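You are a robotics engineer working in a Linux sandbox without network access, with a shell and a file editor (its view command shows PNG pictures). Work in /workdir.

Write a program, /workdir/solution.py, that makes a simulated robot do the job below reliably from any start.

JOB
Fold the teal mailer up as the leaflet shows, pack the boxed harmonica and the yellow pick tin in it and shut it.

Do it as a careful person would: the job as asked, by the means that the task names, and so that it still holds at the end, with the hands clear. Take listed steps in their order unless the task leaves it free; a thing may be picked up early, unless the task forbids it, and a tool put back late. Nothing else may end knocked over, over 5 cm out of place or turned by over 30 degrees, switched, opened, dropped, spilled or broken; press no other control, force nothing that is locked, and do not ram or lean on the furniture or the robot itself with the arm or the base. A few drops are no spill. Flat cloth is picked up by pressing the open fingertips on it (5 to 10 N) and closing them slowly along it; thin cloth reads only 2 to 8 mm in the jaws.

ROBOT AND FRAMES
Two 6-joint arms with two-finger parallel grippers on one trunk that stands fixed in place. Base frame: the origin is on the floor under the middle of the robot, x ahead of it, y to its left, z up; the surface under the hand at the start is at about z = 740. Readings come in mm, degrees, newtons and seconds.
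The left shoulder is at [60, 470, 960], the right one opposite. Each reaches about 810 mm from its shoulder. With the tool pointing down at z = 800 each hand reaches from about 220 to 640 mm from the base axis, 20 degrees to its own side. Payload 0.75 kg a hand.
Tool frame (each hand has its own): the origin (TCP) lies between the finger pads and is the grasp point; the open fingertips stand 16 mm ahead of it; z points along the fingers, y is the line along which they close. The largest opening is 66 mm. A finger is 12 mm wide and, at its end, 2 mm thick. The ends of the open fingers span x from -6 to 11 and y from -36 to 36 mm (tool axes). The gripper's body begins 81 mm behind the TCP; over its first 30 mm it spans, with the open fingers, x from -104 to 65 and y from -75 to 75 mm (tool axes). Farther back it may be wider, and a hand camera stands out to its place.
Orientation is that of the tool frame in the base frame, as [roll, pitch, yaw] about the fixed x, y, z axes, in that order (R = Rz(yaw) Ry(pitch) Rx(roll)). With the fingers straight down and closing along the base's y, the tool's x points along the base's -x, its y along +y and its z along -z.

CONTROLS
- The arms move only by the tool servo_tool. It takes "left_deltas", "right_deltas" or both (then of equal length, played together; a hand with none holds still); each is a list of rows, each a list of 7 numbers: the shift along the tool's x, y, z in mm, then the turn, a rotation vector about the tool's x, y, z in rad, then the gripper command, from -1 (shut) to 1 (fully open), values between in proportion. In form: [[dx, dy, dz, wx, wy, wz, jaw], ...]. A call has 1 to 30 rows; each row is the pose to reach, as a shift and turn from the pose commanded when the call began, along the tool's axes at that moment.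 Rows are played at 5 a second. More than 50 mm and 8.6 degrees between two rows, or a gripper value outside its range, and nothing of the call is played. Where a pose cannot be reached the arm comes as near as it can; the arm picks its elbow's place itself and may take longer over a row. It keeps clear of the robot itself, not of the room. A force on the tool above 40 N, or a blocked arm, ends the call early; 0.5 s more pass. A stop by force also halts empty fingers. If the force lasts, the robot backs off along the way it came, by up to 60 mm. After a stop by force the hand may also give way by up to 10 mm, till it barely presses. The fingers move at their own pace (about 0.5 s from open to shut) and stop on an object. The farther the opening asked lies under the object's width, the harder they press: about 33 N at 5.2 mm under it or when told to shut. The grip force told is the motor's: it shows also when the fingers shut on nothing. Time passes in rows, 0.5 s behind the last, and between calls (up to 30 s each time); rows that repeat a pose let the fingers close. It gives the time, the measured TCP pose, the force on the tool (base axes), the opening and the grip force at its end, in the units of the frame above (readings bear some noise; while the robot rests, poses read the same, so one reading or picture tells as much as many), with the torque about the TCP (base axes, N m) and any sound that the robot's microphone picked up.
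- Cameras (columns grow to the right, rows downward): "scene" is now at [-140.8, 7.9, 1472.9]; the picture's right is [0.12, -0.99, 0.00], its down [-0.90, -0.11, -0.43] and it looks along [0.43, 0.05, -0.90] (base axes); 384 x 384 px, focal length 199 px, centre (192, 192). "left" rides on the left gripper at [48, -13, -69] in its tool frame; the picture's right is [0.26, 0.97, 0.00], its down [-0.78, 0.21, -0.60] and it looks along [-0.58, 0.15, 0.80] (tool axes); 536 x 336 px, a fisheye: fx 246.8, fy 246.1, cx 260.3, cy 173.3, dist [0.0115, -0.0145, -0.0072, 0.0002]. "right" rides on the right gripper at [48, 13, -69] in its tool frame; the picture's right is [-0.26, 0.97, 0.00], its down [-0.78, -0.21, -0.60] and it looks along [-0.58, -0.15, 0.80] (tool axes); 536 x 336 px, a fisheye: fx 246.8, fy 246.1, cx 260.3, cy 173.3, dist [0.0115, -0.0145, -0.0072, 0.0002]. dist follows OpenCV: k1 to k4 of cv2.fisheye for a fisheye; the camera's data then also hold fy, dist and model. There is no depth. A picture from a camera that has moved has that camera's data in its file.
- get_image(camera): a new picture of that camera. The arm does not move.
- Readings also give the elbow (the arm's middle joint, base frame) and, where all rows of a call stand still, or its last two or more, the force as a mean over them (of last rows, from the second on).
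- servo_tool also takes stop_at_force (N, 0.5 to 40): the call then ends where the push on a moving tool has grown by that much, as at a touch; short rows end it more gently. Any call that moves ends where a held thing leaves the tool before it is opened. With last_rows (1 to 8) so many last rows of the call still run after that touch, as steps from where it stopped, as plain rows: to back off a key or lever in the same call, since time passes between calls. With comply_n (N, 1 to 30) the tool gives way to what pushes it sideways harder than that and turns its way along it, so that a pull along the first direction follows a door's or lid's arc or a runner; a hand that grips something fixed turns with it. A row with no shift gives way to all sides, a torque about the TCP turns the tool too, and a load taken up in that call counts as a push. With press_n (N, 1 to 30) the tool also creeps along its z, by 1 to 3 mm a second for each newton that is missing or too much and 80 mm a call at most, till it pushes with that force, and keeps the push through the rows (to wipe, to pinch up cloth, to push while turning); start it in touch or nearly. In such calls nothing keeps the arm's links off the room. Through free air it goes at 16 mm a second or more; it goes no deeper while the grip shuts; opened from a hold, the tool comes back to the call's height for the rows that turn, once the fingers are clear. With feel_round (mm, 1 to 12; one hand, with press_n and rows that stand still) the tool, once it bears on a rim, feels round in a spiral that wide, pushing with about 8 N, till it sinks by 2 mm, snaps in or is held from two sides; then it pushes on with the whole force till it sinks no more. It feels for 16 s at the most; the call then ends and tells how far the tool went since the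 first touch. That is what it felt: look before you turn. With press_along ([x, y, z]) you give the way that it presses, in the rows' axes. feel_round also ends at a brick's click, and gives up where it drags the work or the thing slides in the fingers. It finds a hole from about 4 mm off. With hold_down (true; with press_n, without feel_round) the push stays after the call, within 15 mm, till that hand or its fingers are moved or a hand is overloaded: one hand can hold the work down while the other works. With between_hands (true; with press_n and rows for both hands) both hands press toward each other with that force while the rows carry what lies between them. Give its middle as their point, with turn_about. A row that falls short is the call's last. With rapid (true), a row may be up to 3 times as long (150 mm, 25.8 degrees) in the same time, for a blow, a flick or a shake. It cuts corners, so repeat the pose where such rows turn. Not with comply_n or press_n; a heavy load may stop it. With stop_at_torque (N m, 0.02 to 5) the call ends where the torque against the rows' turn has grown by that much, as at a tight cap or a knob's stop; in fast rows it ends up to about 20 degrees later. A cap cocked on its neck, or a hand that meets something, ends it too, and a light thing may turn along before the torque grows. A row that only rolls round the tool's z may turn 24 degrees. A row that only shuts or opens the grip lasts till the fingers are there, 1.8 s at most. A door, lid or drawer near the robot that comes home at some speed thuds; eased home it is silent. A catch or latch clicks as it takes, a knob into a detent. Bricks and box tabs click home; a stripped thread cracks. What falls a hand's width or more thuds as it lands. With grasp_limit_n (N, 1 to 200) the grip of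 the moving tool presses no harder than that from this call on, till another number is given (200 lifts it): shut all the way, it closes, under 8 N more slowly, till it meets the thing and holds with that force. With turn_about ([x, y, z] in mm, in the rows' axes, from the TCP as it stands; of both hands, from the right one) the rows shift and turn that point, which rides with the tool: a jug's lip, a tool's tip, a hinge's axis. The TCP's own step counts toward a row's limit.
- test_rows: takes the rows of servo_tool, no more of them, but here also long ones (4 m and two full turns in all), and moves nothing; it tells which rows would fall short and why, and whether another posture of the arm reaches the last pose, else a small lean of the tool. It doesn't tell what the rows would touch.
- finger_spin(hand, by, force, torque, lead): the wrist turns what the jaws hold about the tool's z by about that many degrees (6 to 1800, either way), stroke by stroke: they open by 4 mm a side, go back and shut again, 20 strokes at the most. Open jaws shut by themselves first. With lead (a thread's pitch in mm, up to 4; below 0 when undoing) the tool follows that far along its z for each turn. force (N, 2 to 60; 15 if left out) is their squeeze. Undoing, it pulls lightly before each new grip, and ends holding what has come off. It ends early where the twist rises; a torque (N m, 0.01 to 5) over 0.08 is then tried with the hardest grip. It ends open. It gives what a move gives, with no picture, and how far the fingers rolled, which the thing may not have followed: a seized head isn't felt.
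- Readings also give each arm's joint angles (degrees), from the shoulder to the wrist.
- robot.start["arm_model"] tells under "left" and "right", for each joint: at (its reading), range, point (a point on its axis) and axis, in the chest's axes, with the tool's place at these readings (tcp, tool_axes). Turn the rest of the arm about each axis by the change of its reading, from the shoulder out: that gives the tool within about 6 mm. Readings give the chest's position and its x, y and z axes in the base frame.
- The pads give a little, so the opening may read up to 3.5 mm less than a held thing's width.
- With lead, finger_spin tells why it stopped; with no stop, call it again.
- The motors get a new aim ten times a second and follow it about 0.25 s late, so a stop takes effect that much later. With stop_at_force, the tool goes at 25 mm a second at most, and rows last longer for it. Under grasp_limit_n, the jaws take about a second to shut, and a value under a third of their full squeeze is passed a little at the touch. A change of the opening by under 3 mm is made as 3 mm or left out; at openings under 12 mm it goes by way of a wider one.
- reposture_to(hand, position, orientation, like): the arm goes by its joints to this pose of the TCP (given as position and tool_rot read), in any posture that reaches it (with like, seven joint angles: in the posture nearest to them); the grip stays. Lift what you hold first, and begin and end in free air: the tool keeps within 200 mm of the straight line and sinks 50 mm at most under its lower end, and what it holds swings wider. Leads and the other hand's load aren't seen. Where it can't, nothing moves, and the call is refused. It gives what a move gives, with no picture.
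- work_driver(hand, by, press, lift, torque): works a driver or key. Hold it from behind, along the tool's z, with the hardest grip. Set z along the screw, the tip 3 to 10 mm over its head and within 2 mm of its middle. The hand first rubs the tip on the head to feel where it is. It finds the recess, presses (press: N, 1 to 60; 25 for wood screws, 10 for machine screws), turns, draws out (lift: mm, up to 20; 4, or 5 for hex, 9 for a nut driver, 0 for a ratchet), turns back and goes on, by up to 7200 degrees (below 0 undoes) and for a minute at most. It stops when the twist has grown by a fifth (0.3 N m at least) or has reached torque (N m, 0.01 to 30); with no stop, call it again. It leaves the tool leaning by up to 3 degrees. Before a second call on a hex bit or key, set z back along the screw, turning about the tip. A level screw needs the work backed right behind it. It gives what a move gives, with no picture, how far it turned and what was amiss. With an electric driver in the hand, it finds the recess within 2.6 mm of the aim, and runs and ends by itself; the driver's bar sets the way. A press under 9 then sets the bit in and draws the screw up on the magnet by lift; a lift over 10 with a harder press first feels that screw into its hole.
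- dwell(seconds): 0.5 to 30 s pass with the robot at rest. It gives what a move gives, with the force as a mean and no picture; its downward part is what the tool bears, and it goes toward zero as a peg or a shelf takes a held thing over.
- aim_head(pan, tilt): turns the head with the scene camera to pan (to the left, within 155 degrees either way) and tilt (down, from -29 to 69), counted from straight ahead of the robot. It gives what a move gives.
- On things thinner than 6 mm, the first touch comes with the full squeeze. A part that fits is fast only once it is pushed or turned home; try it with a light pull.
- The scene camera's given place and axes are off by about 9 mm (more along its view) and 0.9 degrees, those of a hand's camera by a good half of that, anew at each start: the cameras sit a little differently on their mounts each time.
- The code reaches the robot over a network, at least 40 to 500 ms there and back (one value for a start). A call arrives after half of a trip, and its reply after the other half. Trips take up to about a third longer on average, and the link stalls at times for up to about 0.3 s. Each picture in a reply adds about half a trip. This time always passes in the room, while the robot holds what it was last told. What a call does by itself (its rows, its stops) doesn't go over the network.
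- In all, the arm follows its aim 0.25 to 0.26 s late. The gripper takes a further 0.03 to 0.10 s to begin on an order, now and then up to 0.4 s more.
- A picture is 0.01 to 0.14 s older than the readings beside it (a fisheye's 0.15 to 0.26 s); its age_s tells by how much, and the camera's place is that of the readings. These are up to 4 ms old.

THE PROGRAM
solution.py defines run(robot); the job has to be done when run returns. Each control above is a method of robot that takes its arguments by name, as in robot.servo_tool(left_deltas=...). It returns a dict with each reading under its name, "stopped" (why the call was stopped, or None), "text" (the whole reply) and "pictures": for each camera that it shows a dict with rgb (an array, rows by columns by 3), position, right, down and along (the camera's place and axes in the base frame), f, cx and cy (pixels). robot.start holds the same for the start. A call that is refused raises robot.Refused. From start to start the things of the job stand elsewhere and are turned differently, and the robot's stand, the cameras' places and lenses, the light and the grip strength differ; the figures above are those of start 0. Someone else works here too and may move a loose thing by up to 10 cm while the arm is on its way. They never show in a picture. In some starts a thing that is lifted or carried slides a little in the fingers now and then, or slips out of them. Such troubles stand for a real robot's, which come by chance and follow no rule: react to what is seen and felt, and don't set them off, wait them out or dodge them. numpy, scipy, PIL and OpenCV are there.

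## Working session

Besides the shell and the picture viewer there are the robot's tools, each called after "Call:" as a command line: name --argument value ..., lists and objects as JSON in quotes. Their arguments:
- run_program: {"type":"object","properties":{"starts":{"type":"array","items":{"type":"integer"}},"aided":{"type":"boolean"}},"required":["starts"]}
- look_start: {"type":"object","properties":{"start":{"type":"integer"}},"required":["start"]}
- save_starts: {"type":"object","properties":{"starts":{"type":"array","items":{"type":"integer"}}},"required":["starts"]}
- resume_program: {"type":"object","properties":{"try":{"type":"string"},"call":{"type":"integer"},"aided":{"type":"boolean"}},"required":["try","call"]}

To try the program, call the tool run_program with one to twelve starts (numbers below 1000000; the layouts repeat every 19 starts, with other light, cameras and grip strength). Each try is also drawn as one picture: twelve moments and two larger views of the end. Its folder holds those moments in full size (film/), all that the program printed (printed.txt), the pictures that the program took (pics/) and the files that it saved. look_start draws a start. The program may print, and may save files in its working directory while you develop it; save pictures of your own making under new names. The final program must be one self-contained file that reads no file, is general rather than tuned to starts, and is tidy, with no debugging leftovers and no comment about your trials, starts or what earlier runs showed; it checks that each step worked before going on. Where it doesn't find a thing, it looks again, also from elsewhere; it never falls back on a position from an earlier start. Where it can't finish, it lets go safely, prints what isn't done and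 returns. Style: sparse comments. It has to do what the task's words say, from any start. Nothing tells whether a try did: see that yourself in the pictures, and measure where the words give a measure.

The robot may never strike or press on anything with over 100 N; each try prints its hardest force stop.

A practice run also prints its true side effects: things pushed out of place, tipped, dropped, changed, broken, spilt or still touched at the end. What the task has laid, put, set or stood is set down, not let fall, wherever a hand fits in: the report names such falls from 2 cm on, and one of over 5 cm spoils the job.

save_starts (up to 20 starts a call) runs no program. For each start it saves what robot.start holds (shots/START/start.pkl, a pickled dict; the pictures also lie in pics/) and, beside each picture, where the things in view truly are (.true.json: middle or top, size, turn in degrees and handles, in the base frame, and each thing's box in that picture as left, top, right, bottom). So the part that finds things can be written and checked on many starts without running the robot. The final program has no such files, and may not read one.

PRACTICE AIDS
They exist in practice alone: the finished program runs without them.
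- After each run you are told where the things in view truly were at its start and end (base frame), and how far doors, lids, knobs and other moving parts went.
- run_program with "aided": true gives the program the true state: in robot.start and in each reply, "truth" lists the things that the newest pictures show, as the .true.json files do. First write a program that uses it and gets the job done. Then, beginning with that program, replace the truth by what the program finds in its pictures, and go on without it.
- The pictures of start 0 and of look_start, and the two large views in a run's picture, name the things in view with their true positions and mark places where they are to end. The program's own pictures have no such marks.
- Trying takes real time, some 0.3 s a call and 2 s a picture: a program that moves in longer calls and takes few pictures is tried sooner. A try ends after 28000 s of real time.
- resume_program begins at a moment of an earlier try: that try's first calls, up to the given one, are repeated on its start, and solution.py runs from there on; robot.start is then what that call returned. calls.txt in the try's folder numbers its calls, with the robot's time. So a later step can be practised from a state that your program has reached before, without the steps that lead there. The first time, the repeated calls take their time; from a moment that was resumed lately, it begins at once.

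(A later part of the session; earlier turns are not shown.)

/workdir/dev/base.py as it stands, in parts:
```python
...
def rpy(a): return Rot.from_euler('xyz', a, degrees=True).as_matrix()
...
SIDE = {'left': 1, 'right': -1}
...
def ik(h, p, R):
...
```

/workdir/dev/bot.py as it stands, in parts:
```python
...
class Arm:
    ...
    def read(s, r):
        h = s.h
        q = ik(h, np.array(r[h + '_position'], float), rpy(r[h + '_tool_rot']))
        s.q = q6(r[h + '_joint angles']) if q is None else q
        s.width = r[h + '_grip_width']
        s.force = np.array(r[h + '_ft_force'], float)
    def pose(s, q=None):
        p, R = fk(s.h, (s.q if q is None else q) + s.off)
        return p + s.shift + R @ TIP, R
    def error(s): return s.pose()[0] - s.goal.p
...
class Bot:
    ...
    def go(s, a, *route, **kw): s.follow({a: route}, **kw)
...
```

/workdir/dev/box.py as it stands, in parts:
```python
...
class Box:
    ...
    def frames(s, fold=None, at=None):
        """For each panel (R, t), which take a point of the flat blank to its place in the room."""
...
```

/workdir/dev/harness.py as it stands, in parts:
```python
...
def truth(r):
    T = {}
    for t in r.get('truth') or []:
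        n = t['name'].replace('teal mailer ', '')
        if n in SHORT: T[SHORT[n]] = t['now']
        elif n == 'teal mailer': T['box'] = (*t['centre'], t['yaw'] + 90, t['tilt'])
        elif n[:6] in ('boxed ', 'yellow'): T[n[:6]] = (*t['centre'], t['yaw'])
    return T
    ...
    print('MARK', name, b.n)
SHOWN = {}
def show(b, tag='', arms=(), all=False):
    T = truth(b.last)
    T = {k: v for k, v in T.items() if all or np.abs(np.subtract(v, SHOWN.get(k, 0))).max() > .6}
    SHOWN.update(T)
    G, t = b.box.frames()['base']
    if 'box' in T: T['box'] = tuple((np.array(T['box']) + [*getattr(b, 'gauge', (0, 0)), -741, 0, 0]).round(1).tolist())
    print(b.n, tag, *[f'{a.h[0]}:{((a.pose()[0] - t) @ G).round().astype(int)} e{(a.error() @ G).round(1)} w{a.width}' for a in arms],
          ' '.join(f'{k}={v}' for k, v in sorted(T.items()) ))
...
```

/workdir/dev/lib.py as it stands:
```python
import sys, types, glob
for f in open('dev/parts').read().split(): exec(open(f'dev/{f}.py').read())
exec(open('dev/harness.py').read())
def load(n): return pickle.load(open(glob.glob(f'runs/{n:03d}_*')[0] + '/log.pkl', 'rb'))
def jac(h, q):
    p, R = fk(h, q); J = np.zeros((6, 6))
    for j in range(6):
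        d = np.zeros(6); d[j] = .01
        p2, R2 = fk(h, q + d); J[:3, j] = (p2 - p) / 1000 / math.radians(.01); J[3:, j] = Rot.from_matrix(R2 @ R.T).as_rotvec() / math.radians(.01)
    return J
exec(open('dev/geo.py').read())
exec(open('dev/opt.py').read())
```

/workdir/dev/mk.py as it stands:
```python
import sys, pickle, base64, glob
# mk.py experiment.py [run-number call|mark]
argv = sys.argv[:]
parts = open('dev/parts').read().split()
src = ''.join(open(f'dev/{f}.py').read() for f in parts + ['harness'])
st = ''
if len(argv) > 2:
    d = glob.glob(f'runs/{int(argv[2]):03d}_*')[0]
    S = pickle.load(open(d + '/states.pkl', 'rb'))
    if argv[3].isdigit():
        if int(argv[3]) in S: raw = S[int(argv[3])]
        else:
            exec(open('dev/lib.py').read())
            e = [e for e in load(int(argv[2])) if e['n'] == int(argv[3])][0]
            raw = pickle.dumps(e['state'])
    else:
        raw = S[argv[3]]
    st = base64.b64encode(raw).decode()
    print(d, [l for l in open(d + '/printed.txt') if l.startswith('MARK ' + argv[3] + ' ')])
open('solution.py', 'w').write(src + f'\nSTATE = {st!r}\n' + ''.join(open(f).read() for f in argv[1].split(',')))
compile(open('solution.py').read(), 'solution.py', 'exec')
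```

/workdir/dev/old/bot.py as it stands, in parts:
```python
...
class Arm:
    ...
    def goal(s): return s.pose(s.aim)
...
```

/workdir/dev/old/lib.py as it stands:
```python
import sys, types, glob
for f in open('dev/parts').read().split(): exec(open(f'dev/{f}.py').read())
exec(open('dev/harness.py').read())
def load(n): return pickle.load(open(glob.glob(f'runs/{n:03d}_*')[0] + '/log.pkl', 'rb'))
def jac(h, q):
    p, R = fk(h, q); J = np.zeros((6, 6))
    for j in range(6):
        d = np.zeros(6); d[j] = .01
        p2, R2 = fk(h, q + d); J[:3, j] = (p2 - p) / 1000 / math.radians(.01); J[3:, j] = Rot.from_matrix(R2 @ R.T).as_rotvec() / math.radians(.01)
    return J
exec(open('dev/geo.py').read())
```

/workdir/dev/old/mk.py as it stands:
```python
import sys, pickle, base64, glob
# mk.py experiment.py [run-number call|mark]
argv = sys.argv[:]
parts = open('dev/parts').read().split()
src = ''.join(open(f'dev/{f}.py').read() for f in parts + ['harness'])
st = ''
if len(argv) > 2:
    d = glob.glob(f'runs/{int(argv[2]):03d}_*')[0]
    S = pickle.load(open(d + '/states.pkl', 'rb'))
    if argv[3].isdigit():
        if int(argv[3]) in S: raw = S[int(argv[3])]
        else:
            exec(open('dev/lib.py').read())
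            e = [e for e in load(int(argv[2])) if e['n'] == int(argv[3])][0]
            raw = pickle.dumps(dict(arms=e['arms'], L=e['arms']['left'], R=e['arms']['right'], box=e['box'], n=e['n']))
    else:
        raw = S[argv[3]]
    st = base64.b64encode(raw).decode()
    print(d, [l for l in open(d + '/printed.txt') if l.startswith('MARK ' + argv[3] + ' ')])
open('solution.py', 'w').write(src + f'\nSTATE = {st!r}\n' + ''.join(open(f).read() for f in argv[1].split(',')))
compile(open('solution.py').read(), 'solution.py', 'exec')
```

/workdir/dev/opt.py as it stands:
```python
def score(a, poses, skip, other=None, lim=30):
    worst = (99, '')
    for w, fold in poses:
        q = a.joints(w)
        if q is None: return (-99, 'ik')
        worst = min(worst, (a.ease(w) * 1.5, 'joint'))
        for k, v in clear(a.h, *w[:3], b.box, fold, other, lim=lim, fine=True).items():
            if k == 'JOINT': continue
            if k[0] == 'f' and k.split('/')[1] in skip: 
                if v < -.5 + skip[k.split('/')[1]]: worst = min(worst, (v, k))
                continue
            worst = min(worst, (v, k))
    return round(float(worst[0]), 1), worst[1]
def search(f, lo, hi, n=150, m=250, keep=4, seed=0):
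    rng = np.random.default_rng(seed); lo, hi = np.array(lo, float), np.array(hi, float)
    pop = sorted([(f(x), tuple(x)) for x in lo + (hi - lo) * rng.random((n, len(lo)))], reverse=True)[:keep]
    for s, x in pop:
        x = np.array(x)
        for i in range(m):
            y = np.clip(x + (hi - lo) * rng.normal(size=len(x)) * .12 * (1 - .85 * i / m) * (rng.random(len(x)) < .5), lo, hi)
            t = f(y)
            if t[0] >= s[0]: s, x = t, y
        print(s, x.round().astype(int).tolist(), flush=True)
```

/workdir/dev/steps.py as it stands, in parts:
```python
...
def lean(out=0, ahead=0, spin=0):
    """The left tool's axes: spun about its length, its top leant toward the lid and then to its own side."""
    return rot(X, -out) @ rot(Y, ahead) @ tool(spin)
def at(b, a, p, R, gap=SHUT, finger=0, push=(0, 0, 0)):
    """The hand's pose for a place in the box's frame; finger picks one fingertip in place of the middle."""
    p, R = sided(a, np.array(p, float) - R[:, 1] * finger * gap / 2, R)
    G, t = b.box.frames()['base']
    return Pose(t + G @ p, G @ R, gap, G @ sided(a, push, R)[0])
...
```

```bash
cd /workdir && f() { grep -v "^MARK\|^left\|^right" $1 | sed -E 's/ boxed =\([^)]*\)//; s/ yellow=\([^)]*\)//; s/\.0,/,/g; s/  +/ /g' | cut -c1-190; }; f runs/048_start2/printed.txt | head -42; echo; f runs/048_start10/printed.txt | head -72
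```

```text
scene 0.62330294 [244. -12. -3.]
cal 0.41519313068279556 [246.91 -19.74 -2.7 -1.38 0.04 -1. 2.97 0.9 0.83 0.08 2.56 -1.06 0.26 -0.12 -0.73 -0.76 -1.05 0.57 -0.08 -2.56 -3.49]
38 notch l:[119 88 3] e[ 1.2 -0.3 -0.1] w0.0 r:[117 -88 3] e[-0.7 0.1 -0.1] w0.0 box=(245.9, -21.7, 1, -3, 0.0)
39 moved l:[120 88 6] e[ 1.8 -2. 2.6] w0.0 r:[120 -91 1] e[ 1.7 -0.8 -1.8] w0.0 box=(307.9, 11.3, 0, -39, 0.0)
46 hold r:[26 4 6] e[1.5 1.2 1.5] w66.0 
50 up l:[-70 29 42] e[ 2.2 -1.4 2.5] w66.0 F=30.0 box=(309.9, 9.3, 0, -39, 0.0)
54 scoop l:[-71 28 31] e[-24. -1.8 -14.8] w66.1 F=31.1
55 90 l:[-48 69 53] e[-4.8 -0.9 -2.2] w24.0 r:[37 7 5] e[15.9 3.7 1.4] w66.0 F=12.7 Rfe=-1.1 box=(321.9, 1.3, 0, -43, 0.0)
56 110 l:[-29 70 54] e[ 0.1 -0.4 0.4] w24.0 r:[37 7 5] e[15.9 3.8 1.4] w66.0 
57 130 l:[-12 69 47] e[ 0.6 -0.5 0.3] w24.0 r:[37 7 5] e[15.9 3.8 1.4] w66.0 
58 145 l:[-2 70 39] e[ 1.1 -0.2 1.5] w24.0 r:[37 7 5] e[15.9 3.8 1.4] w66.0 
59 155 l:[ 3 71 31] e[1.2 0.6 0.7] w24.0 r:[37 7 5] e[15.9 3.8 1.4] w66.0 
61 back l:[-58 70 53] e[ 1. -0.4 0.8] w24.0 r:[37 7 5] e[15.7 3.9 1.4] w66.0 box=(321.9, 2.3, 0, -43, 0.0)
63 done l:[-74 121 125] e[ 0.5 -0.2 0.1] w24.0 r:[42 3 59] e[-0. -0.2 -1.2] w66.0 box=(319.9, 3.3, 1, -43, 0.0)
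74 up r:[ 91 -84 61] e[ 5.1 16.4 12.5] w66.0 Rbe=3.3 box=(321.9, 4.3, 1, -43, 0.0)
80 up r:[ 90 -87 57] e[ 3.6 13.4 9.2] w66.0 Rbe=47.8
83 lift r:[ 86 -78 39] e[-1.5 -1. -2. ] w66.0 Rbe=40.9
84 closing r:[ 87 -99 21] e[-0.8 0.3 -1.1] w7.3 Rbe=43.0
85 grip r:[ 87 -97 23] e[-0.8 4. 2.4] w1.9 Rbe=49.4
88 30 r:[ -56 -121 35] e[0.1 3.3 2.7] w1.9 B=27.2 Rbe=39.2 box=(331.9, 3.3, 2, -38, 1.0)
89 60 r:[ -2 -118 39] e[0.5 2.5 2.5] w1.9 B=55.6 Rbe=22.1 box=(356.9, 4.3, 2, -20, 1.0)
90 90 r:[ 52 -107 38] e[-1.3 3.1 2.1] w1.9 B=86.1 Rbe=-2.7 box=(381.9, 6.3, 2, -3, 1.0)
91 105 r:[ 49 -108 36] e[ 0.4 1.5 -0.2] w1.9 B=102.9 Rbe=-12.6 Rfe=-0.3 Ro=0.8 box=(383.9, 5.3, 2, -3, 1.0)
92 120 r:[ 44 -107 36] e[-0.1 1.3 0.2] w1.8 B=118.6 Rbe=-22.2 Rfe=0.4 box=(381.9, 4.3, 3, -2, 1.0)
93 135 r:[ 38 -105 35] e[0.6 2.1 1.1] w1.9 B=133.9 Rbe=-25.4 box=(377.9, 1.3, 1, 0, 0.0)
94 150 r:[ 34 -105 34] e[4. 0.7 3.2] w2.5 B=143.4 Lbe=-12.3 Rbe=-30.1 box=(377.9, 0.3, 1, 0, 0.0)
96 back r:[ 54 -109 36] e[0.8 0.7 0.1] w1.8 B=89.2 Rbe=6.9 Ro=2.2 box=(371.9, -3.7, 7, 7, 3.0)
98 open r:[ 48 -108 36] e[-0.7 1.4 -0.4] w29.8 B=84.2 Lbe=-8.8 Rbe=-0.8 Rfe=1.4 Ro=0.3 Rt=0.8 box=(385.9, 6.3, 0, -4, 0.0)
99 away r:[ 40 -156 70] e[-0.5 2. -0.1] w29.8 
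104 grasp r:[-54 -17 39] e[-0.4 2.6 0.6] w0.0 
107 held r:[-56 -25 25] e[ -2.9 -5.3 -13. ] w0.0 
113 60 l:[ 28 102 27] e[ 0.6 -7.2 2.9] w0.0 B=80.0 Lbe=-7.5 box=(375.9, -12.7, 0, -5, 0.0)
114 120 l:[22 68 25] e[ 0.7 -3.9 1.5] w0.0 
115 152 l:[38 54 26] e[ 4.3 -0.4 2.2] w0.0 r:[-59 -7 22] e[ -6.4 -6.3 -16.3] w0.0 
118 [-0.4 0.25 0. ] l:[33 52 23] e[-0.3 -2.6 -1. ] w0.0 r:[-60 -7 21] e[ -6.9 -7. -17.2] w0.0 
120 away l:[-14 157 83] e[ 2.8 -2.5 1.7] w0.0 
TEXT 122 ["left hand out of reach, approached as far as the arm can: row 5 (row 5: the arm would meet the robot's body; short by 8.0 mm and 0.0 degrees)"]
123 60 l:[-55 137 29] e[-9.3 28. 5.2] w0.0 
124 120 l:[-53 98 29] e[-14.4 26.4 4.6] w0.0 
125 138 l:[-60 86 28] e[-15.5 25.3 4.3] w0.0 r:[-61 -8 20] e[ -7.7 -7.3 -18.3] w0.0 
128 [-3.12 -2.44 0. ] l:[-64 82 29] e[-18.9 20.8 4.9] w0.0 r:[-61 -8 20] e[ -7.8 -7.3 -18.4] w0.0 
130 away l:[-50 196 96] e[-3.7 28.4 7.9] w0.0 

scene 0.7931904 [296. 72. -27.]
cal 0.3421256637419111 [328.79 65.47 -28.46 -0.21 0.36 -0.87 1.55 -0.07 0.31 -0.03 2.71 0.36 -0.66 0.13 -0.5 0.91 0.21 -2.42 0.03 -2.71 -0.6 ]
40 notch l:[121 99 3] e[ 3.2 10.8 0. ] w0.0 r:[120 -90 3] e[ 1.5 -2. -0.3] w0.0 box=(328.8, 67.5, 1, -28, 0.0)
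41 moved l:[120 95 5] e[1.6 4.7 2. ] w0.0 r:[118 -88 2] e[ 0.5 2.3 -0.5] w0.0 box=(336.8, 32.5, 1, -43, 0.0)
47 hold r:[26 4 6] e[1.5 1.5 2.5] w65.9 box=(337.8, 32.5, 0, -43, 0.0)
51 up l:[-68 32 43] e[4.5 1.9 3.1] w65.9 F=30.4 box=(340.8, 28.5, 0, -43, 0.0)
55 scoop l:[-57 28 42] e[-9.3 -2.1 -4.1] w65.9 F=47.9 box=(342.8, 26.5, 0, -43, 0.0)
56 90 l:[-49 63 52] e[-5.7 -7.5 -4. ] w24.0 r:[27 6 6] e[9. 2.4 2.4] w65.9 F=78.3
57 110 l:[-33 63 52] e[-4.6 -7.3 -1.5] w24.0 r:[27 6 6] e[9.1 2.5 2.4] w65.9 F=98.0
58 130 l:[-16 63 47] e[-2.8 -7.3 0.3] w24.0 r:[27 6 6] e[9.1 2.5 2.4] w65.9 F=122.1
59 145 l:[-7 63 40] e[-3.1 -7.2 1.8] w24.3 r:[27 6 6] e[9.1 2.5 2.4] w65.9 F=136.8 Lfe=-3.9 Rfe=-3.9 box=(343.8, 26.5, 0, -43, 0.0)
60 155 l:[-2 63 35] e[-4. -6.7 4.4] w24.6 r:[28 6 6] e[9.2 2.5 2.3] w65.9 F=144.3 Lfe=-20.2 Rfe=-20.2
62 back l:[-58 70 52] e[ 0.5 -0.3 -0.9] w23.5 r:[27 6 6] e[9.1 2.5 2.3] w65.9 F=85.6 Lfe=-11.3 Rfe=-11.3
64 done l:[-73 122 125] e[1.1 0.2 0.3] w23.5 r:[37 2 59] e[-1.7 -1. -1.4] w65.6 box=(343.8, 27.5, 1, -43, 0.0)
73 up r:[ 92 -85 60] e[ 5.7 14.8 11.8] w65.6 Rbe=3.9 box=(347.8, 31.5, 0, -43, 0.0)
78 up r:[ 91 -88 58] e[ 4.7 12.5 9.8] w65.9 Rbe=50.9 box=(347.8, 31.5, 1, -43, 0.0)
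81 lift r:[ 87 -79 40] e[-1.1 -1.7 -1.5] w65.9 Rbe=43.5
82 closing r:[ 86 -98 23] e[-1.8 1.2 1. ] w8.4 Rbe=49.3
83 grip r:[ 86 -99 22] e[-1.8 1.8 1.1] w1.9 Rbe=50.3 box=(347.8, 31.5, 0, -43, 0.0)
86 30 r:[-35 -97 37] e[-1.2 4.2 3.9] w1.9 B=24.6 Rbe=38.2 box=(354.8, 30.5, 3, -39, 3.0)
87 60 r:[ 7 -104 39] e[-1.4 4.7 2.9] w2.2 B=53.7 Rbe=20.0 box=(369.8, 20.5, 4, -21, 3.0)
88 90 r:[ 50 -105 38] e[-3.5 5.1 1.9] w1.9 B=84.7 Rbe=-8.4 Ro=0.8 box=(388.8, 13.5, 4, -8, 3.0)
89 105 r:[ 48 -108 34] e[-1.2 1.5 -2.2] w1.9 B=102.4 Rbe=-20.5 Ro=2.4 box=(392.8, 10.5, 4, -10, 2.0)
90 120 r:[ 43 -107 34] e[-0.6 1.4 -1.5] w1.9 B=116.9 Rbe=-30.9 Ro=5.1 box=(392.8, 10.5, 8, -9, 5.0)
91 135 r:[ 36 -106 33] e[-0.7 1.6 -1.2] w1.9 B=133.3 Rbe=-25.4 Ro=0.6 box=(375.8, 2.5, 0, 1, 0.0)
92 150 r:[ 33 -105 32] e[2.5 0.6 1.8] w2.4 B=142.9 Lbe=-11.6 Rbe=-30.4 box=(376.8, 1.5, 1, 1, 1.0)
94 back r:[ 52 -107 36] e[-1.5 2.5 0.3] w1.9 B=88.1 Rbe=8.1 Ro=2.5 Rt=0.7 box=(367.8, -2.5, 10, 9, 4.0)
96 open r:[ 49 -107 35] e[-0.4 2.3 -0.7] w30.0 B=84.0 Lbe=-7.7 Rbe=3.7 Ro=0.7 box=(382.8, 6.5, 0, -1, 0.0)
97 away r:[ 41 -154 71] e[-0. 4.3 0.9] w30.0 
103 grasp r:[-53 -20 38] e[0.2 0.2 0. ] w1.9 B=82.9 F=89.4 box=(378.8, 6.5, 1, -1, 0.0)
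105 held r:[-55 -20 38] e[-1.2 0. 0. ] w1.9 B=81.7 box=(386.8, 16.5, 1, -15, 0.0)
111 60 l:[ 30 107 24] e[ 2.6 -1.9 -0. ] w0.0 B=91.3 Lbe=62.8 box=(386.8, 15.5, 1, -15, 0.0)
112 120 l:[22 69 25] e[ 1.4 -2.5 1.3] w0.0 B=77.4 Lbe=117.7 box=(386.8, 15.5, 0, -15, 0.0)
113 152 l:[36 54 27] e[ 2.9 -0.2 3.1] w0.0 r:[-52 -20 38] e[-1.4 -0.2 -0.1] w1.9 B=71.1 Lbe=146.9
116 [-0.34 0.32 0. ] l:[35 54 24] e[ 1.5 -0.5 0.4] w0.0 r:[-52 -20 38] e[-1.4 -0.2 -0.1] w1.9 
118 away l:[-16 157 81] e[ 1.8 -3. -0.6] w0.0 Lbe=86.1 box=(386.8, 15.5, 1, -15, 0.0)
121 60 l:[-24 108 24] e[ 0.3 -1. 0.3] w0.0 Lfe=58.9 box=(386.8, 15.5, 0, -15, 0.0)
122 120 l:[-19 69 24] e[-1.6 -2.9 0.1] w0.0 Lfe=126.3
123 138 l:[-23 60 23] e[ 0.3 -1. -0.7] w0.0 r:[-52 -20 38] e[-1.4 -0.3 -0.1] w1.9 Lfe=143.9 box=(386.8, 15.5, 1, -15, 0.0)
126 [-1.61 -0.82 0. ] l:[-23 60 24] e[ 0.1 -1.3 -0.2] w0.0 r:[-52 -20 38] e[-1.7 -0.2 -0.1] w1.9 Lfe=144.7
128 away l:[-24 166 86] e[ 0.3 -1.8 -1.4] w0.0 Lfe=85.3 box=(386.8, 15.5, 0, -15, 0.0)
139 grasp l:[-53 19 38] e[ 0.2 -0.6 0.4] w1.9 box=(384.8, 17.5, 1, -15, 0.0)
141 held l:[-54 20 38] e[-0.2 0.1 -0.4] w1.9 box=(390.8, -14.5, 1, 15, 0.0)
147 60 r:[ 32 -108 25] e[1. 1.3 0.5] w0.0 B=84.3 Rbe=64.5 box=(390.8, -14.5, 1, 16, 0.0)
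148 120 r:[ 25 -69 25] e[0.7 2. 1.3] w0.0 B=77.2 Rbe=119.0
149 152 r:[ 40 -54 27] e[3. 0.7 2.8] w0.0 l:[-54 20 38] e[ 0.2 0.1 -0.5] w1.9 B=71.4 Rbe=150.2 box=(390.8, -14.5, 0, 16, 0.0)
152 [-0.34 -0.32 0. ] r:[ 36 -54 23] e[-0.9 0.1 -1.4] w0.0 l:[-54 20 38] e[ 0.3 -0. -0.5] w1.9 Rbe=147.3
154 away r:[ -12 -156 82] e[1.7 3.5 0.6] w0.0 F=90.1 Rbe=86.9 box=(390.8, -14.5, 1, 16, 0.0)
157 60 r:[ -25 -108 25] e[-1. 1.7 0.6] w0.0 Rfe=58.5
158 120 r:[-19 -69 24] e[-1.1 2.6 0.2] w0.0 Rfe=130.8
159 138 r:[-22 -60 24] e[1. 0.9 0.3] w0.0 l:[-54 20 37] e[ 0.3 -0.1 -0.6] w1.9 Rfe=154.9
162 [-1.73 0.88 0. ] r:[-23 -59 24] e[-0. 1.5 0.4] w0.0 l:[-54 20 37] e[ 0. -0.2 -0.6] w1.9 Rfe=156.9
164 away r:[ -23 -166 88] e[1.6 1.6 0.1] w0.0 Rfe=92.7
170 held l:[-54 19 38] e[-0.7 -1.1 0.3] w1.9 box=(390.8, 37.5, 1, -18, 0.0)
176 upright r:[ 58 -105 120] e[ 1.8 -0.3 0. ] w0.0 B=92.0 box=(391.8, 37.5, 0, -18, 0.0)
177 off r:[ 130 -144 147] e[-0.1 0.4 -0.9] w0.0 B=84.3
179 tipped l:[-52 26 48] e[ 1.4 -0.2 -0.9] w1.9 Lo=6.5 Lt=0.7 box=(393.8, 39.5, 13, -18, 7.0)
182 under r:[ -17 -175 37] e[-1.8 -1. -0.8] w65.9 box=(392.8, 39.5, 13, -18, 7.0)
183 down r:[ -16 -169 58] e[-1.3 -1.4 -2.4] w65.9 l:[-54 21 38] e[-0.2 1.2 0.3] w1.9 B=83.6 Lo=0.8 Ri=6.4 Ro=13.1 Rt=7.1 box=(391.8, 39.5, 1, -17, 0.0)
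184 up r:[-15 -50 109] e[ 0.3 -2.6 0.6] w47.5 Rbe=91.2 Ri=12.1 Ro=90.5 Rt=32.4 box=(391.8, 39.5, 0, -17, 0.0)
185 rest r:[ -15 -170 93] e[-0.2 0.5 0.9] w47.2 Rbe=86.9 Ri=1.4 Ro=45.8 Rt=13.5 box=(391.8, 39.5, 1, -17, 0.0)
188 ready r:[ -7 -197 60] e[-1.9 -0.2 0. ] w50.2 
189 over r:[ -5 -90 65] e[ 0.3 -2.5 2.7] w50.0 Rbe=91.3 Ri=10.0 Ro=90.5 Rt=59.4 box=(391.8, 39.5, 0, -17, 0.0)
190 down r:[ -2 -73 33] e[2.6 1.9 6.5] w33.5 Rbe=89.5 Ri=54.7 Rt=89.8 box=(392.8, 39.5, 0, -17, 0.0)
192 (22, 29, 0) r:[ -4 -82 31] e[1.2 3. 1.5] w22.7 B=84.3 Rfe=89.4 Ri=67.9 Ro=88.9 Rt=91.8 box=(390.8, 36.5, 1, -18, 0.0)
193 (14, 30, 2) r:[ -2 -84 33] e[3.1 0.9 3.3] w15.9 Ri=89.0 Rt=79.3 box=(391.8, 36.5, 2, -17, 1.0)
194 (0, 31, 3) r:[ 0 -85 34] e[ 4.9 -0.4 3.2] w8.6 Ri=111.8 Ro=90.1 Rt=68.2 box=(393.8, 38.5, 2, -17, 1.0)
195 (0, 31, 3) r:[ 0 -85 34] e[ 4.9 -0.4 3.4] w8.6 
196 ('seat', 0) r:[ -1 -85 32] e[ 3.8 -0.2 2.1] w8.4 Ri=109.9 Rt=70.2 box=(393.8, 38.5, 1, -18, 0.0)
197 open r:[ -1 -83 33] e[4. 2.2 7.7] w24.6 Ri=94.9 Ro=88.6 Rt=67.7 box=(393.8, 38.5, 0, -18, 0.0)
202 near r:[ -4 -84 73] e[ 1.3 -0.9 -0.7] w0.0 B=83.4 Rbe=86.4 Ri=63.7 Ro=51.5 Rt=51.0 box=(390.8, 36.5, 1, -18, 0.0)
203 press r:[ -4 -81 67] e[0.9 2.3 2.4] w0.0 Rbe=89.1 Ri=71.4 Ro=52.8 Rt=47.1
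```

```bash
cd /workdir && cat >> dev/lib.py <<'E'
def loadd(d): return pickle.load(open(glob.glob(f'runs/{d}*')[0] + '/log.pkl', 'rb'))
def trace(d, lo, hi, hands=SIDE):
    for e in loadd(d):
        if not lo <= e['n'] <= hi: continue
        st, r = e['state'], e['r']
        if 'left_position' not in r: print(e['n'], e['name']); continue
        G, t = st['box'].frames()['base']; out = []
        for h in hands:
            a = st['arms'][h]; q = ik(h, np.array(r[h + '_position'], float), rpy(r[h + '_tool_rot']))
            p = a.pose(q)[0]
            out.append(f"{h[0]}{len(e['kw'].get(h + '_deltas', []))} {((p - t) @ G).round().astype(int)} e{((p - a.goal.p) @ G).round().astype(int)} f{(np.array(r[h + '_ft_force']) @ G).round().astype(int)} w{r[h + '_grip_width']}")
        T = truth(r)
        print(e['n'], *out, {k: v for k, v in T.items() if k == 'box' or (np.isscalar(v) and abs(v) > 2)})
E
python3 -c "
exec(open('dev/lib.py').read())
trace('048_start2',49,56); print(); trace('048_start10',50,57); print(); trace('035',40,56)" | cut -c1-200
```

```text
49 l9 [-80  29  10] e[ 0 -1  0] f[-15   6  -1] w66.1 r0 [26  4  5] e[2 1 1] f[ 2 -5 27] w66.0 {'box': (303.0, 13.0, 741.0, -39.0, 0)}
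50 l22 [-70  29  42] e[ 2 -1  2] f[-13   2  -8] w66.0 r0 [28  5  5] e[4 2 1] f[ 3 -8 27] w65.8 {'box': (305.0, 11.0, 741.0, -39.0, 0), 'F': 30.0}
51 l6 [-86  29  48] e[ 0 -1  0] f[ 8  0 -5] w66.0 r0 [28  5  5] e[4 2 1] f[ 3 -8 27] w65.8 {'box': (305.0, 11.0, 741.0, -39.0, 0), 'F': 9.6}
52 get_image
53 l30 [-73  28  30] e[-20  -2 -10] f[-19   6  -4] w66.1 r0 [26  5  5] e[5 2 1] f[ 3 -7 27] w65.8 {'box': (305.0, 11.0, 741.0, -39.0, 0), 'F': 29.1}
54 l3 [-71  28  31] e[-24  -2 -15] f[-24   4  -9] w66.1 r0 [26  5  5] e[5 2 1] f[ 3 -7 27] w65.8 {'box': (305.0, 11.0, 741.0, -39.0, 0), 'F': 31.1}
55 l12 [-48  69  53] e[-5 -1 -2] f[-1 -2 -5] w24.0 r0 [37  7  5] e[16  4  1] f[ 5 -6 28] w66.0 {'box': (317.0, 3.0, 741.0, -43.0, 0), 'F': 12.7}
56 l7 [-29  70  54] e[0 0 0] f[-9  0  2] w24.0 r0 [37  7  5] e[16  4  1] f[ 5 -5 27] w66.0 {'box': (317.0, 3.0, 741.0, -43.0, 0), 'F': 12.7}

50 l9 [-77  32  11] e[3 2 1] f[-12   3  -2] w65.9 r0 [29  5  6] e[5 2 2] f[ 3  0 29] w65.9 {'box': (337.0, 32.0, 741.0, -43.0, 0)}
51 l22 [-68  32  43] e[5 2 3] f[-12   3  -6] w65.9 r0 [30  5  6] e[6 2 2] f[ 3  2 26] w65.6 {'box': (338.0, 30.0, 741.0, -43.0, 0), 'F': 30.4}
52 l6 [-85  31  47] e[ 1  1 -1] f[ 9  0 -5] w65.6 r0 [30  5  6] e[6 2 2] f[ 2  1 26] w65.6 {'box': (338.0, 30.0, 741.0, -43.0, 0), 'F': 9.7}
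53 get_image
54 l30 [-69  29  30] e[-16  -1 -10] f[-15   4  -4] w65.9 r0 [27  6  6] e[9 2 2] f[ 2  0 25] w65.9 {'box': (340.0, 28.0, 741.0, -43.0, 0), 'F': 30.7}
55 l3 [-57  28  42] e[-9 -2 -4] f[-9  3 -2] w65.9 r0 [27  6  6] e[9 2 2] f[ 4  0 26] w65.9 {'box': (340.0, 28.0, 741.0, -43.0, 0), 'F': 47.9}
56 l12 [-49  63  52] e[-6 -7 -4] f[-11  -4   1] w24.0 r0 [27  6  6] e[9 2 2] f[ 3  0 27] w65.9 {'box': (340.0, 28.0, 741.0, -43.0, 0), 'F': 78.3}
57 l7 [-33  63  52] e[-5 -7 -1] f[-14  -2   3] w24.0 r0 [27  6  6] e[9 2 2] f[ 3  0 26] w65.9 {'box': (340.0, 28.0, 741.0, -43.0, 0), 'F': 98.0}

40 l22 [212 230 213] e[ 1 -2  3] f[ 0 -3 -4] w65.8 r22 [-184 -192  209] e[ 1  1 -1] f[ 9 -2  0] w66.1 {'box': (333.0, -28.0, 742.0, 43.0, 0)}
41 l20 [45 -2 61] e[0 1 0] f[ 1 16  2] w65.8 r0 [-185 -192  209] e[ 0  1 -1] f[ 7 -1  0] w66.1 {'box': (333.0, -28.0, 742.0, 43.0, 0)}
42 l3 [28 -7 18] e[ 1 -4  5] f[1 3 4] w65.8 r0 [-185 -192  208] e[ 0  1 -2] f[ 7 -2 -1] w66.1 {'box': (333.0, -28.0, 742.0, 43.0, 0)}
43 l1 [29 -5 15] e[ 1 -2  1] f[0 5 4] w65.8 r0 [-185 -192  208] e[ 0  1 -2] f[ 6 -1  0] w66.1 {'box': (333.0, -28.0, 742.0, 43.0, 0)}
44 l7 [26 -4  5] e[ 2 -1  1] f[ 2 12 26] w65.5 r0 [-185 -192  208] e[-1  0 -2] f[ 6 -1 -1] w66.1 {'box': (333.0, -29.0, 741.0, 43.0, 0)}
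45 l0 [26 -4  5] e[ 2 -1  1] f[ 2  2 26] w65.5 r26 [-89 -31  54] e[-1 -1 -1] f[-7 -1  3] w66.1 {'box': (333.0, -29.0, 741.0, 43.0, 0)}
46 l0 [26 -4  5] e[ 2 -1  1] f[ 1  2 27] w65.5 r3 [-89 -29  15] e[1 1 0] f[-8  0  4] w66.1 {'box': (333.0, -29.0, 741.0, 43.0, 0)}
47 l0 [28 -4  5] e[ 4 -1  1] f[ 2  2 26] w65.5 r9 [-78 -30  11] e[2 0 1] f[-11  -2  -6] w66.1 {'box': (335.0, -27.0, 741.0, 43.0, 0)}
48 l0 [29 -4  5] e[ 5 -1  1] f[ 3  0 27] w65.5 r21 [-71 -31  42] e[ 3 -1  4] f[-14  -3  -5] w66.1 {'box': (335.0, -27.0, 741.0, 43.0, 0), 'F': 30.1}
49 l0 [26 -4  5] e[ 5 -1  1] f[ 2  1 27] w65.5 r10 [-87 -30  47] e[-1  0 -1] f[ 9  1 -6] w66.1 {'box': (335.0, -27.0, 741.0, 43.0, 0), 'F': 22.4}
50 l0 [26 -4  5] e[ 5 -1  1] f[ 2  1 27] w65.5 r30 [-59 -29  38] e[-6  1 -3] f[-6 -1 -7] w66.1 {'box': (335.0, -27.0, 741.0, 43.0, 0), 'F': 47.7}
51 l0 [26 -4  5] e[ 5 -1  1] f[ 2  2 26] w65.5 r3 [-52 -29  43] e[-5  1 -3] f[-5 -1 -9] w66.1 {'box': (335.0, -27.0, 742.0, 43.0, 0), 'F': 55.3}
52 l0 [26 -4  5] e[ 5 -1  1] f[ 2  1 27] w65.5 r12 [-50 -62  53] e[-7  8 -3] f[-12   4   2] w24.9 {'box': (335.0, -27.0, 741.0, 43.0, 0), 'F': 81.4}
53 l0 [26 -4  5] e[ 5 -1  1] f[ 2  2 27] w65.5 r7 [-34 -63  53] e[-5  7 -1] f[-14   1   4] w24.6 {'box': (335.0, -27.0, 741.0, 43.0, 0), 'F': 101.8}
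54 l0 [26 -4  5] e[ 5 -1  1] f[ 2  1 26] w65.5 r8 [-17 -63  46] e[-4  7  0] f[-15   2   5] w24.6 {'box': (335.0, -27.0, 741.0, 43.0, 0), 'F': 123.7}
55 l0 [26 -4  5] e[ 5 -1  1] f[ 1  1 26] w65.5 r7 [ -8 -64  40] e[-5  6  2] f[-15   1   8] w24.9 {'box': (335.0, -27.0, 741.0, 43.0, 0), 'Rfe': -5.2, 'F': 137.5, 'Lfe': -5.2}
56 l0 [26 -4  5] e[ 5 -1  1] f[ 2  1 27] w65.5 r6 [ -3 -64  34] e[-5  6  3] f[-16  -2  14] w25.8 {'box': (335.0, -27.0, 741.0, 43.0, 0), 'Rfe': -24.6, 'F': 146.0, 'Lfe': -24.6}
```

```bash
cd /workdir && python3 -c "
exec(open('dev/lib.py').read())
for d,ns,h in (('048_start10',(193,194,195,196,197),'right'),('048_start10',(242,243,244,245),'left'),('047',(271,272,273,274,275),'left')):
    for e in loadd(d):
        if e['n'] in ns: r=e['r']; print(e['n'],len(e['kw'][h+'_deltas']),r['time_s'],r[h+'_ft_force'],r[h+'_grip_force'],r[h+'_grip_width'],r[h+'_position'])
trace('048_start10',232,241,['left'])
" | cut -c1-250
```

```text
193 4 509.7 [1.9, 4.1, -6.3] 13.9 15.9 [353.5, -35.4, 787.8]
194 4 511.2 [1.4, 2.2, -7.0] 10.3 8.6 [354.9, -37.1, 788.7]
195 4 512.8 [2.7, 3.3, -6.5] 10.9 8.6 [354.9, -37.1, 788.9]
196 11 515.7 [1.2, -0.3, 22.8] 21.5 8.4 [354.0, -36.7, 786.6]
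197 8 518.2 [-2.1, -4.0, -1.6] 0.3 24.6 [354.7, -34.5, 787.2]
242 4 612.7 [2.6, -2.8, -2.7] 19.0 8.4 [358.1, 44.5, 783.2]
243 4 614.2 [1.4, -2.8, -1.9] 18.9 8.4 [358.2, 44.6, 783.7]
244 11 617.1 [-0.9, 2.9, 23.0] 18.9 8.4 [357.3, 44.8, 781.6]
245 8 619.7 [-0.2, 0.0, -1.2] 0.8 24.6 [358.9, 42.0, 782.1]
271 6 680.0 [2.7, -2.5, 13.7] 33.1 8.4 [350.7, 40.1, 781.1]
272 5 681.8 [-1.5, 1.6, 21.4] 32.8 8.4 [350.7, 40.1, 780.9]
273 5 683.6 [-4.5, 6.2, 29.5] 32.6 8.4 [350.9, 39.9, 780.6]
274 5 685.4 [-0.2, 2.1, 18.4] 14.8 9.0 [350.3, 40.1, 771.8]
275 5 687.2 [4.9, -10.3, 8.8] 7.2 9.2 [345.9, 42.4, 760.5]
232 l3 [ -3 197  58] e[ 2  0 -2] f[0 6 5] w50.0 {'box': (386.0, -37.0, 742.0, 18.0, 0), 'F': 90.7, 'Lt': 15.3, 'Ri': 64.2, 'Ro': 48.2, 'Lo': 46.2, 'Rbe': 86.8, 'Rt': 50.6, 'B': 80.5, 'Lfe': 86.6, 'Lbe': 86.1}
233 l1 [ -3 196  58] e[ 2  0 -1] f[ 2  0 -4] w50.0 {'box': (386.0, -37.0, 742.0, 18.0, 0), 'F': 90.7, 'Lt': 15.3, 'Ri': 64.2, 'Ro': 48.2, 'Lo': 46.2, 'Rbe': 86.8, 'Rt': 50.6, 'B': 80.5, 'Lfe': 86.6, 'Lbe': 86.1}
234 l1 [ -4 195  60] e[ 1 -2  0] f[ 1 -5 -4] w50.0 {'box': (386.0, -37.0, 742.0, 18.0, 0), 'F': 90.7, 'Lt': 15.3, 'Ri': 64.2, 'Ro': 48.2, 'Lo': 46.2, 'Rbe': 86.8, 'Rt': 50.6, 'B': 80.5, 'Lfe': 86.6, 'Lbe': 86.1}
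235 l1 [ -5 195  61] e[ 0 -2  2] f[ 0 -3 -4] w50.0 {'box': (386.0, -37.0, 742.0, 18.0, 0), 'F': 90.7, 'Lt': 15.3, 'Ri': 64.2, 'Ro': 48.2, 'Lo': 46.2, 'Rbe': 86.8, 'Rt': 50.6, 'B': 80.5, 'Lfe': 86.6, 'Lbe': 86.1}
236 l25 [-4 90 64] e[1 2 1] f[-1 12  4] w49.1 {'box': (386.0, -37.0, 741.0, 18.0, 0), 'Lt': 62.4, 'F': 90.6, 'Li': 10.2, 'Lo': 90.5, 'Lfe': 90.2, 'Lbe': 90.5, 'Ri': 64.2, 'Ro': 48.2, 'Rbe': 86.8, 'Rt': 50.6, 'B': 80.7}
237 l11 [-2 75 31] e[3 0 5] f[-1  1  2] w31.9 {'box': (386.0, -37.0, 741.0, 18.0, 0), 'Li': 77.1, 'Lo': 90.4, 'Lt': 70.0, 'Lfe': 90.0, 'F': 90.7, 'Lbe': 90.0, 'Ri': 64.2, 'B': 81.7, 'Ro': 48.2, 'Rbe': 86.8, 'Rt': 50.6}
238 l1 [-2 74 31] e[3 0 5] f[0 2 7] w32.1 {'box': (387.0, -37.0, 741.0, 18.0, 0), 'Li': 77.0, 'Lo': 90.4, 'Lt': 70.2, 'Lfe': 90.0, 'F': 90.6, 'Lbe': 90.0, 'Ri': 64.2, 'B': 81.8, 'Ro': 48.2, 'Rbe': 86.8, 'Rt': 50.6}
239 l0 [-2 75 28] e[3 1 2] f[-2  8  3] w31.6 {'box': (387.0, -37.0, 742.0, 18.0, 0), 'Li': 79.2, 'Lo': 90.3, 'Lt': 70.8, 'Lfe': 89.8, 'F': 90.5, 'Lbe': 89.8, 'Ri': 64.2, 'B': 81.9, 'Ro': 48.2, 'Rbe': 86.8, 'Rt': 50.6}
240 l4 [-3 85 27] e[ 2  0 -2] f[  3 -14  -5] w21.9 {'box': (384.0, -34.0, 742.0, 18.0, 0), 'Li': 92.0, 'Lo': 88.7, 'Lt': 70.6, 'Lfe': 89.4, 'F': 90.0, 'Lbe': 89.2, 'Ri': 64.1, 'Ro': 48.2, 'B': 82.0, 'Rbe': 86.8, 'Rt': 50.6}
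241 l4 [-1 87 28] e[ 4  2 -2] f[ 1 -7 -2] w14.3 {'box': (386.0, -34.0, 742.0, 18.0, 0), 'Li': 100.5, 'Lo': 89.4, 'Lt': 71.9, 'Lfe': 89.4, 'F': 90.3, 'Lbe': 89.4, 'Ri': 64.1, 'Ro': 48.2, 'B': 82.1, 'Rbe': 86.8, 'Rt': 50.6}
```

```bash
cd /workdir && python3 - <<'E'
s=open('dev/mk.py').read()
s=s.replace("d = glob.glob(f'runs/{int(argv[2]):03d}_*')[0]","d = glob.glob(f'runs/{int(argv[2]):03d}_*' if argv[2].isdigit() else f'runs/{argv[2]}')[0]")
s=s.replace("load(int(argv[2]))","pickle.load(open(d + '/log.pkl', 'rb'))")
open('dev/mk.py','w').write(s)
s=open('dev/harness.py').read()
s=s.replace("""    if 'box' in T: T['box'] = tuple((np.array(T['box']) + [*getattr(b, 'gauge', (0, 0)), -741, 0, 0]).round(1).tolist())""","""    if 'box' in T: T['box'] = '/'.join(f'{v:.0f}' for v in np.array(T['box']) + [*getattr(b, 'gauge', (0, 0)), -741, 0, 0])
    for k in ('boxed ', 'yellow'):
        if k in T: T[k] = '/'.join(f'{v:.0f}' for v in T[k])""")
s=s.replace("""f'{a.h[0]}:{((a.pose()[0] - t) @ G).round().astype(int)} e{(a.error() @ G).round(1)} w{a.width}'""","""f'{a.h[0]}:{fmt((a.pose()[0] - t) @ G)} e{fmt(a.error() @ G)} w{a.width}'""")
s=s.replace("SHOWN = {}","SHOWN = {}\ndef fmt(v): return ','.join(f'{x + 0:.0f}'.replace('-0', '0') for x in np.round(v))")
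open('dev/harness.py','w').write(s)
E
cat > dev/e2.py <<'E'
def main(b):
    a, o = b.R, b.L
    pinch = lambda gap, z=31, up=0: at(b, a, [-5, 84.8, z], lean(0, -14, -180), gap, push=up * Z)
    def rep(t): show(b, t, [a]); print('   ', a.force, b.last[a.h + '_grip_force'])
    b.go(a, pinch(0, 31, 0), hold=4, grasp_limit_n=7); rep('lim7')
    b.go(a, pinch(0, 31, -6), hold=3); rep(6)
    b.go(a, pinch(0, 31, -12), hold=3); rep(12)
    b.go(a, pinch(0, 31, -18), hold=3); rep(18)
    b.go(a, pinch(0, 31, -24), hold=3); rep(24)
E
python3 dev/mk.py dev/e2.py 048_start10 195
```

```text
runs/048_start10 []
```

Call:
resume_program --try "048_start10" --call 195 --aided true

```text
start 10: the program ran to its end; ended at 522 s after 5 calls; force stops 0; side effects: fan box front is still touched; fan box right side is still touched; fan box right inner is still touched; picture: runs/049_start10/film.png
truly, at the start (base frame, mm): teal mailer middle [326.0, 67.0, 741.0], turned -118.0 degrees; boxed harmonica middle [436.0, 355.0, 750.0], turned -21.0 degrees; teal mailer inside top [330.0, 66.0, 743.0], turned -118.0 degrees; yellow pick tin middle [335.0, -280.0, 748.0], turned -90.0 degrees; teal mailer right back ear middle [347.0, -67.0, 741.0], turned to 0.0 degrees (shut 90.0, open 0.0); teal mailer right outer wall middle [270.0, -37.0, 741.0], turned to -0.0 degrees (shut 90.0, open 0.0); teal mailer right lid wing middle [426.0, -99.0, 741.0], turned to 0.0 degrees (shut 90.0, open 0.0); teal mailer right wall top middle [254.0, -67.0, 741.0], turned to 0.0 degrees (shut 90.0, open 0.0); teal mailer right inner wall middle [238.0, -96.0, 741.0], turned to 0.0 degrees (shut 90.0, open 0.0); teal mailer back wall middle [400.0, 28.0, 741.0],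 turned to -0.0 degrees (shut 90.0, open 0.0); teal mailer lid middle [473.0, -11.0, 741.0], turned to -0.0 degrees (shut 90.0, open 0.0); teal mailer right front ear middle [202.0, 11.0, 741.0], turned to -0.0 degrees (shut 90.0, open 0.0); teal mailer tuck flap middle [542.0, -49.0, 741.0], turned to -0.0 degrees (shut 90.0, open 0.0); teal mailer front wall middle [252.0, 107.0, 741.0], turned to 0.0 degrees (shut 90.0, open 0.0); teal mailer left front ear middle [305.0, 202.0, 741.0], turned to -0.0 degrees (shut 90.0, open 0.0); teal mailer left outer wall middle [382.0, 172.0, 741.0], turned to -0.0 degrees (shut 90.0, open 0.0)
truly, at the end (base frame, mm): teal mailer middle [388.0, 38.0, 742.0], turned -108.0 degrees; boxed harmonica middle [436.0, 355.0, 750.0], turned -21.0 degrees; teal mailer inside top [392.0, 37.0, 743.0], turned -108.0 degrees; yellow pick tin middle [335.0, -280.0, 748.0], turned -90.0 degrees; teal mailer right outer wall middle [361.0, -46.0, 772.0], turned to 89.7 degrees (shut 90.0, open 0.0); teal mailer right inner wall middle [363.0, -40.0, 774.0], turned to 99.9 degrees (shut 90.0, open 0.0); teal mailer right front ear middle [334.0, -33.0, 771.0], turned to 89.5 degrees (shut 90.0, open 0.0); teal mailer right wall top middle [362.0, -43.0, 803.0], turned to 80.5 degrees (shut 90.0, open 0.0); teal mailer front wall middle [338.0, 55.0, 772.0], turned to 90.0 degrees (shut 90.0, open 0.0); teal mailer right back ear middle [392.0, -52.0, 772.0], turned to 89.5 degrees (shut 90.0, open 0.0); teal mailer left front ear middle [386.0, 130.0, 771.0], turned to 85.2 degrees (shut 90.0, open 0.0); teal mailer left back ear middle [445.0, 111.0, 772.0], turned to 85.9 degrees (shut 90.0, open 0.0); teal mailer back wall middle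 [441.0, 22.0, 772.0], turned to 87.7 degrees (shut 90.0, open 0.0); teal mailer right lid wing middle [413.0, -74.0, 855.0], turned to 0.2 degrees (shut 90.0, open 0.0); teal mailer left outer wall middle [425.0, 152.0, 742.0], turned to 0.6 degrees (shut 90.0, open 0.0); teal mailer lid middle [444.0, 21.0, 854.0], turned to -0.2 degrees (shut 90.0, open 0.0)
truly, parts that move: teal mailer right back ear turns from 90 (shut) to 0 (open) degrees: 0 at the start, -30.9 to 150.5 on the way, 89.5 at the end; teal mailer right outer wall turns from 90 (shut) to 0 (open) degrees: -0 at the start, -0 to 90.5 on the way, 89.7 at the end; teal mailer right lid wing turns from 90 (shut) to 0 (open) degrees: 0 at the start, 0 to 0.2 on the way, 0.2 at the end; teal mailer right wall top turns from 90 (shut) to 0 (open) degrees: 0 at the start, 0 to 91.8 on the way, 80.5 at the end; teal mailer right inner wall turns from 90 (shut) to 0 (open) degrees: 0 at the start, 0 to 111.8 on the way, 99.9 at the end; teal mailer back wall turns from 90 (shut) to 0 (open) degrees: -0 at the start, -0 to 145.1 on the way, 87.7 at the end; teal mailer lid turns from 90 (shut) to 0 (open) degrees: -0 at the start, -0.2 to 0.1 on the way, -0.2 at the end; teal mailer right front ear turns from 90 (shut) to 0 (open) degrees: -0 at the start, -26 to 157.4 on the way, 89.5 at the end
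196 lim7 r:-2,-86,33 e3,-1,2 w8.6 B=84.3 F=90.2 Lbe=86.0 Lfe=85.2 Rbe=89.6 Rfe=89.6 Ri=111.3 Ro=90.0 Rt=68.7 box=393/37/1/-18/0 boxed =436/355/750/-21 yellow=335/-280/748/-90
    [-3.2 -4.1  3.2] 10.7
197 6 r:-2,-86,32 e3,-1,1 w8.6 Ri=110.4 Rt=69.6 box=392/37/1/-18/0
    [-1.4 -2.4  9.3] 10.3
TEXT 198 ['heard: click, click']
198 12 r:-3,-86,31 e2,-1,0 w8.9 B=87.4 Ri=99.9 Rt=80.4
    [-1.9 -4.1 14.9] 10.7
199 18 r:-3,-86,25 e2,-1,-6 w8.9 box=392/37/0/-18/0
    [ 5.3  7.  15.9] 10.7
200 24 r:-4,-87,19 e1,-3,-12 w9.2 box=392/36/1/-18/0
    [ 4.8  9.2 15.8] 11.0
```

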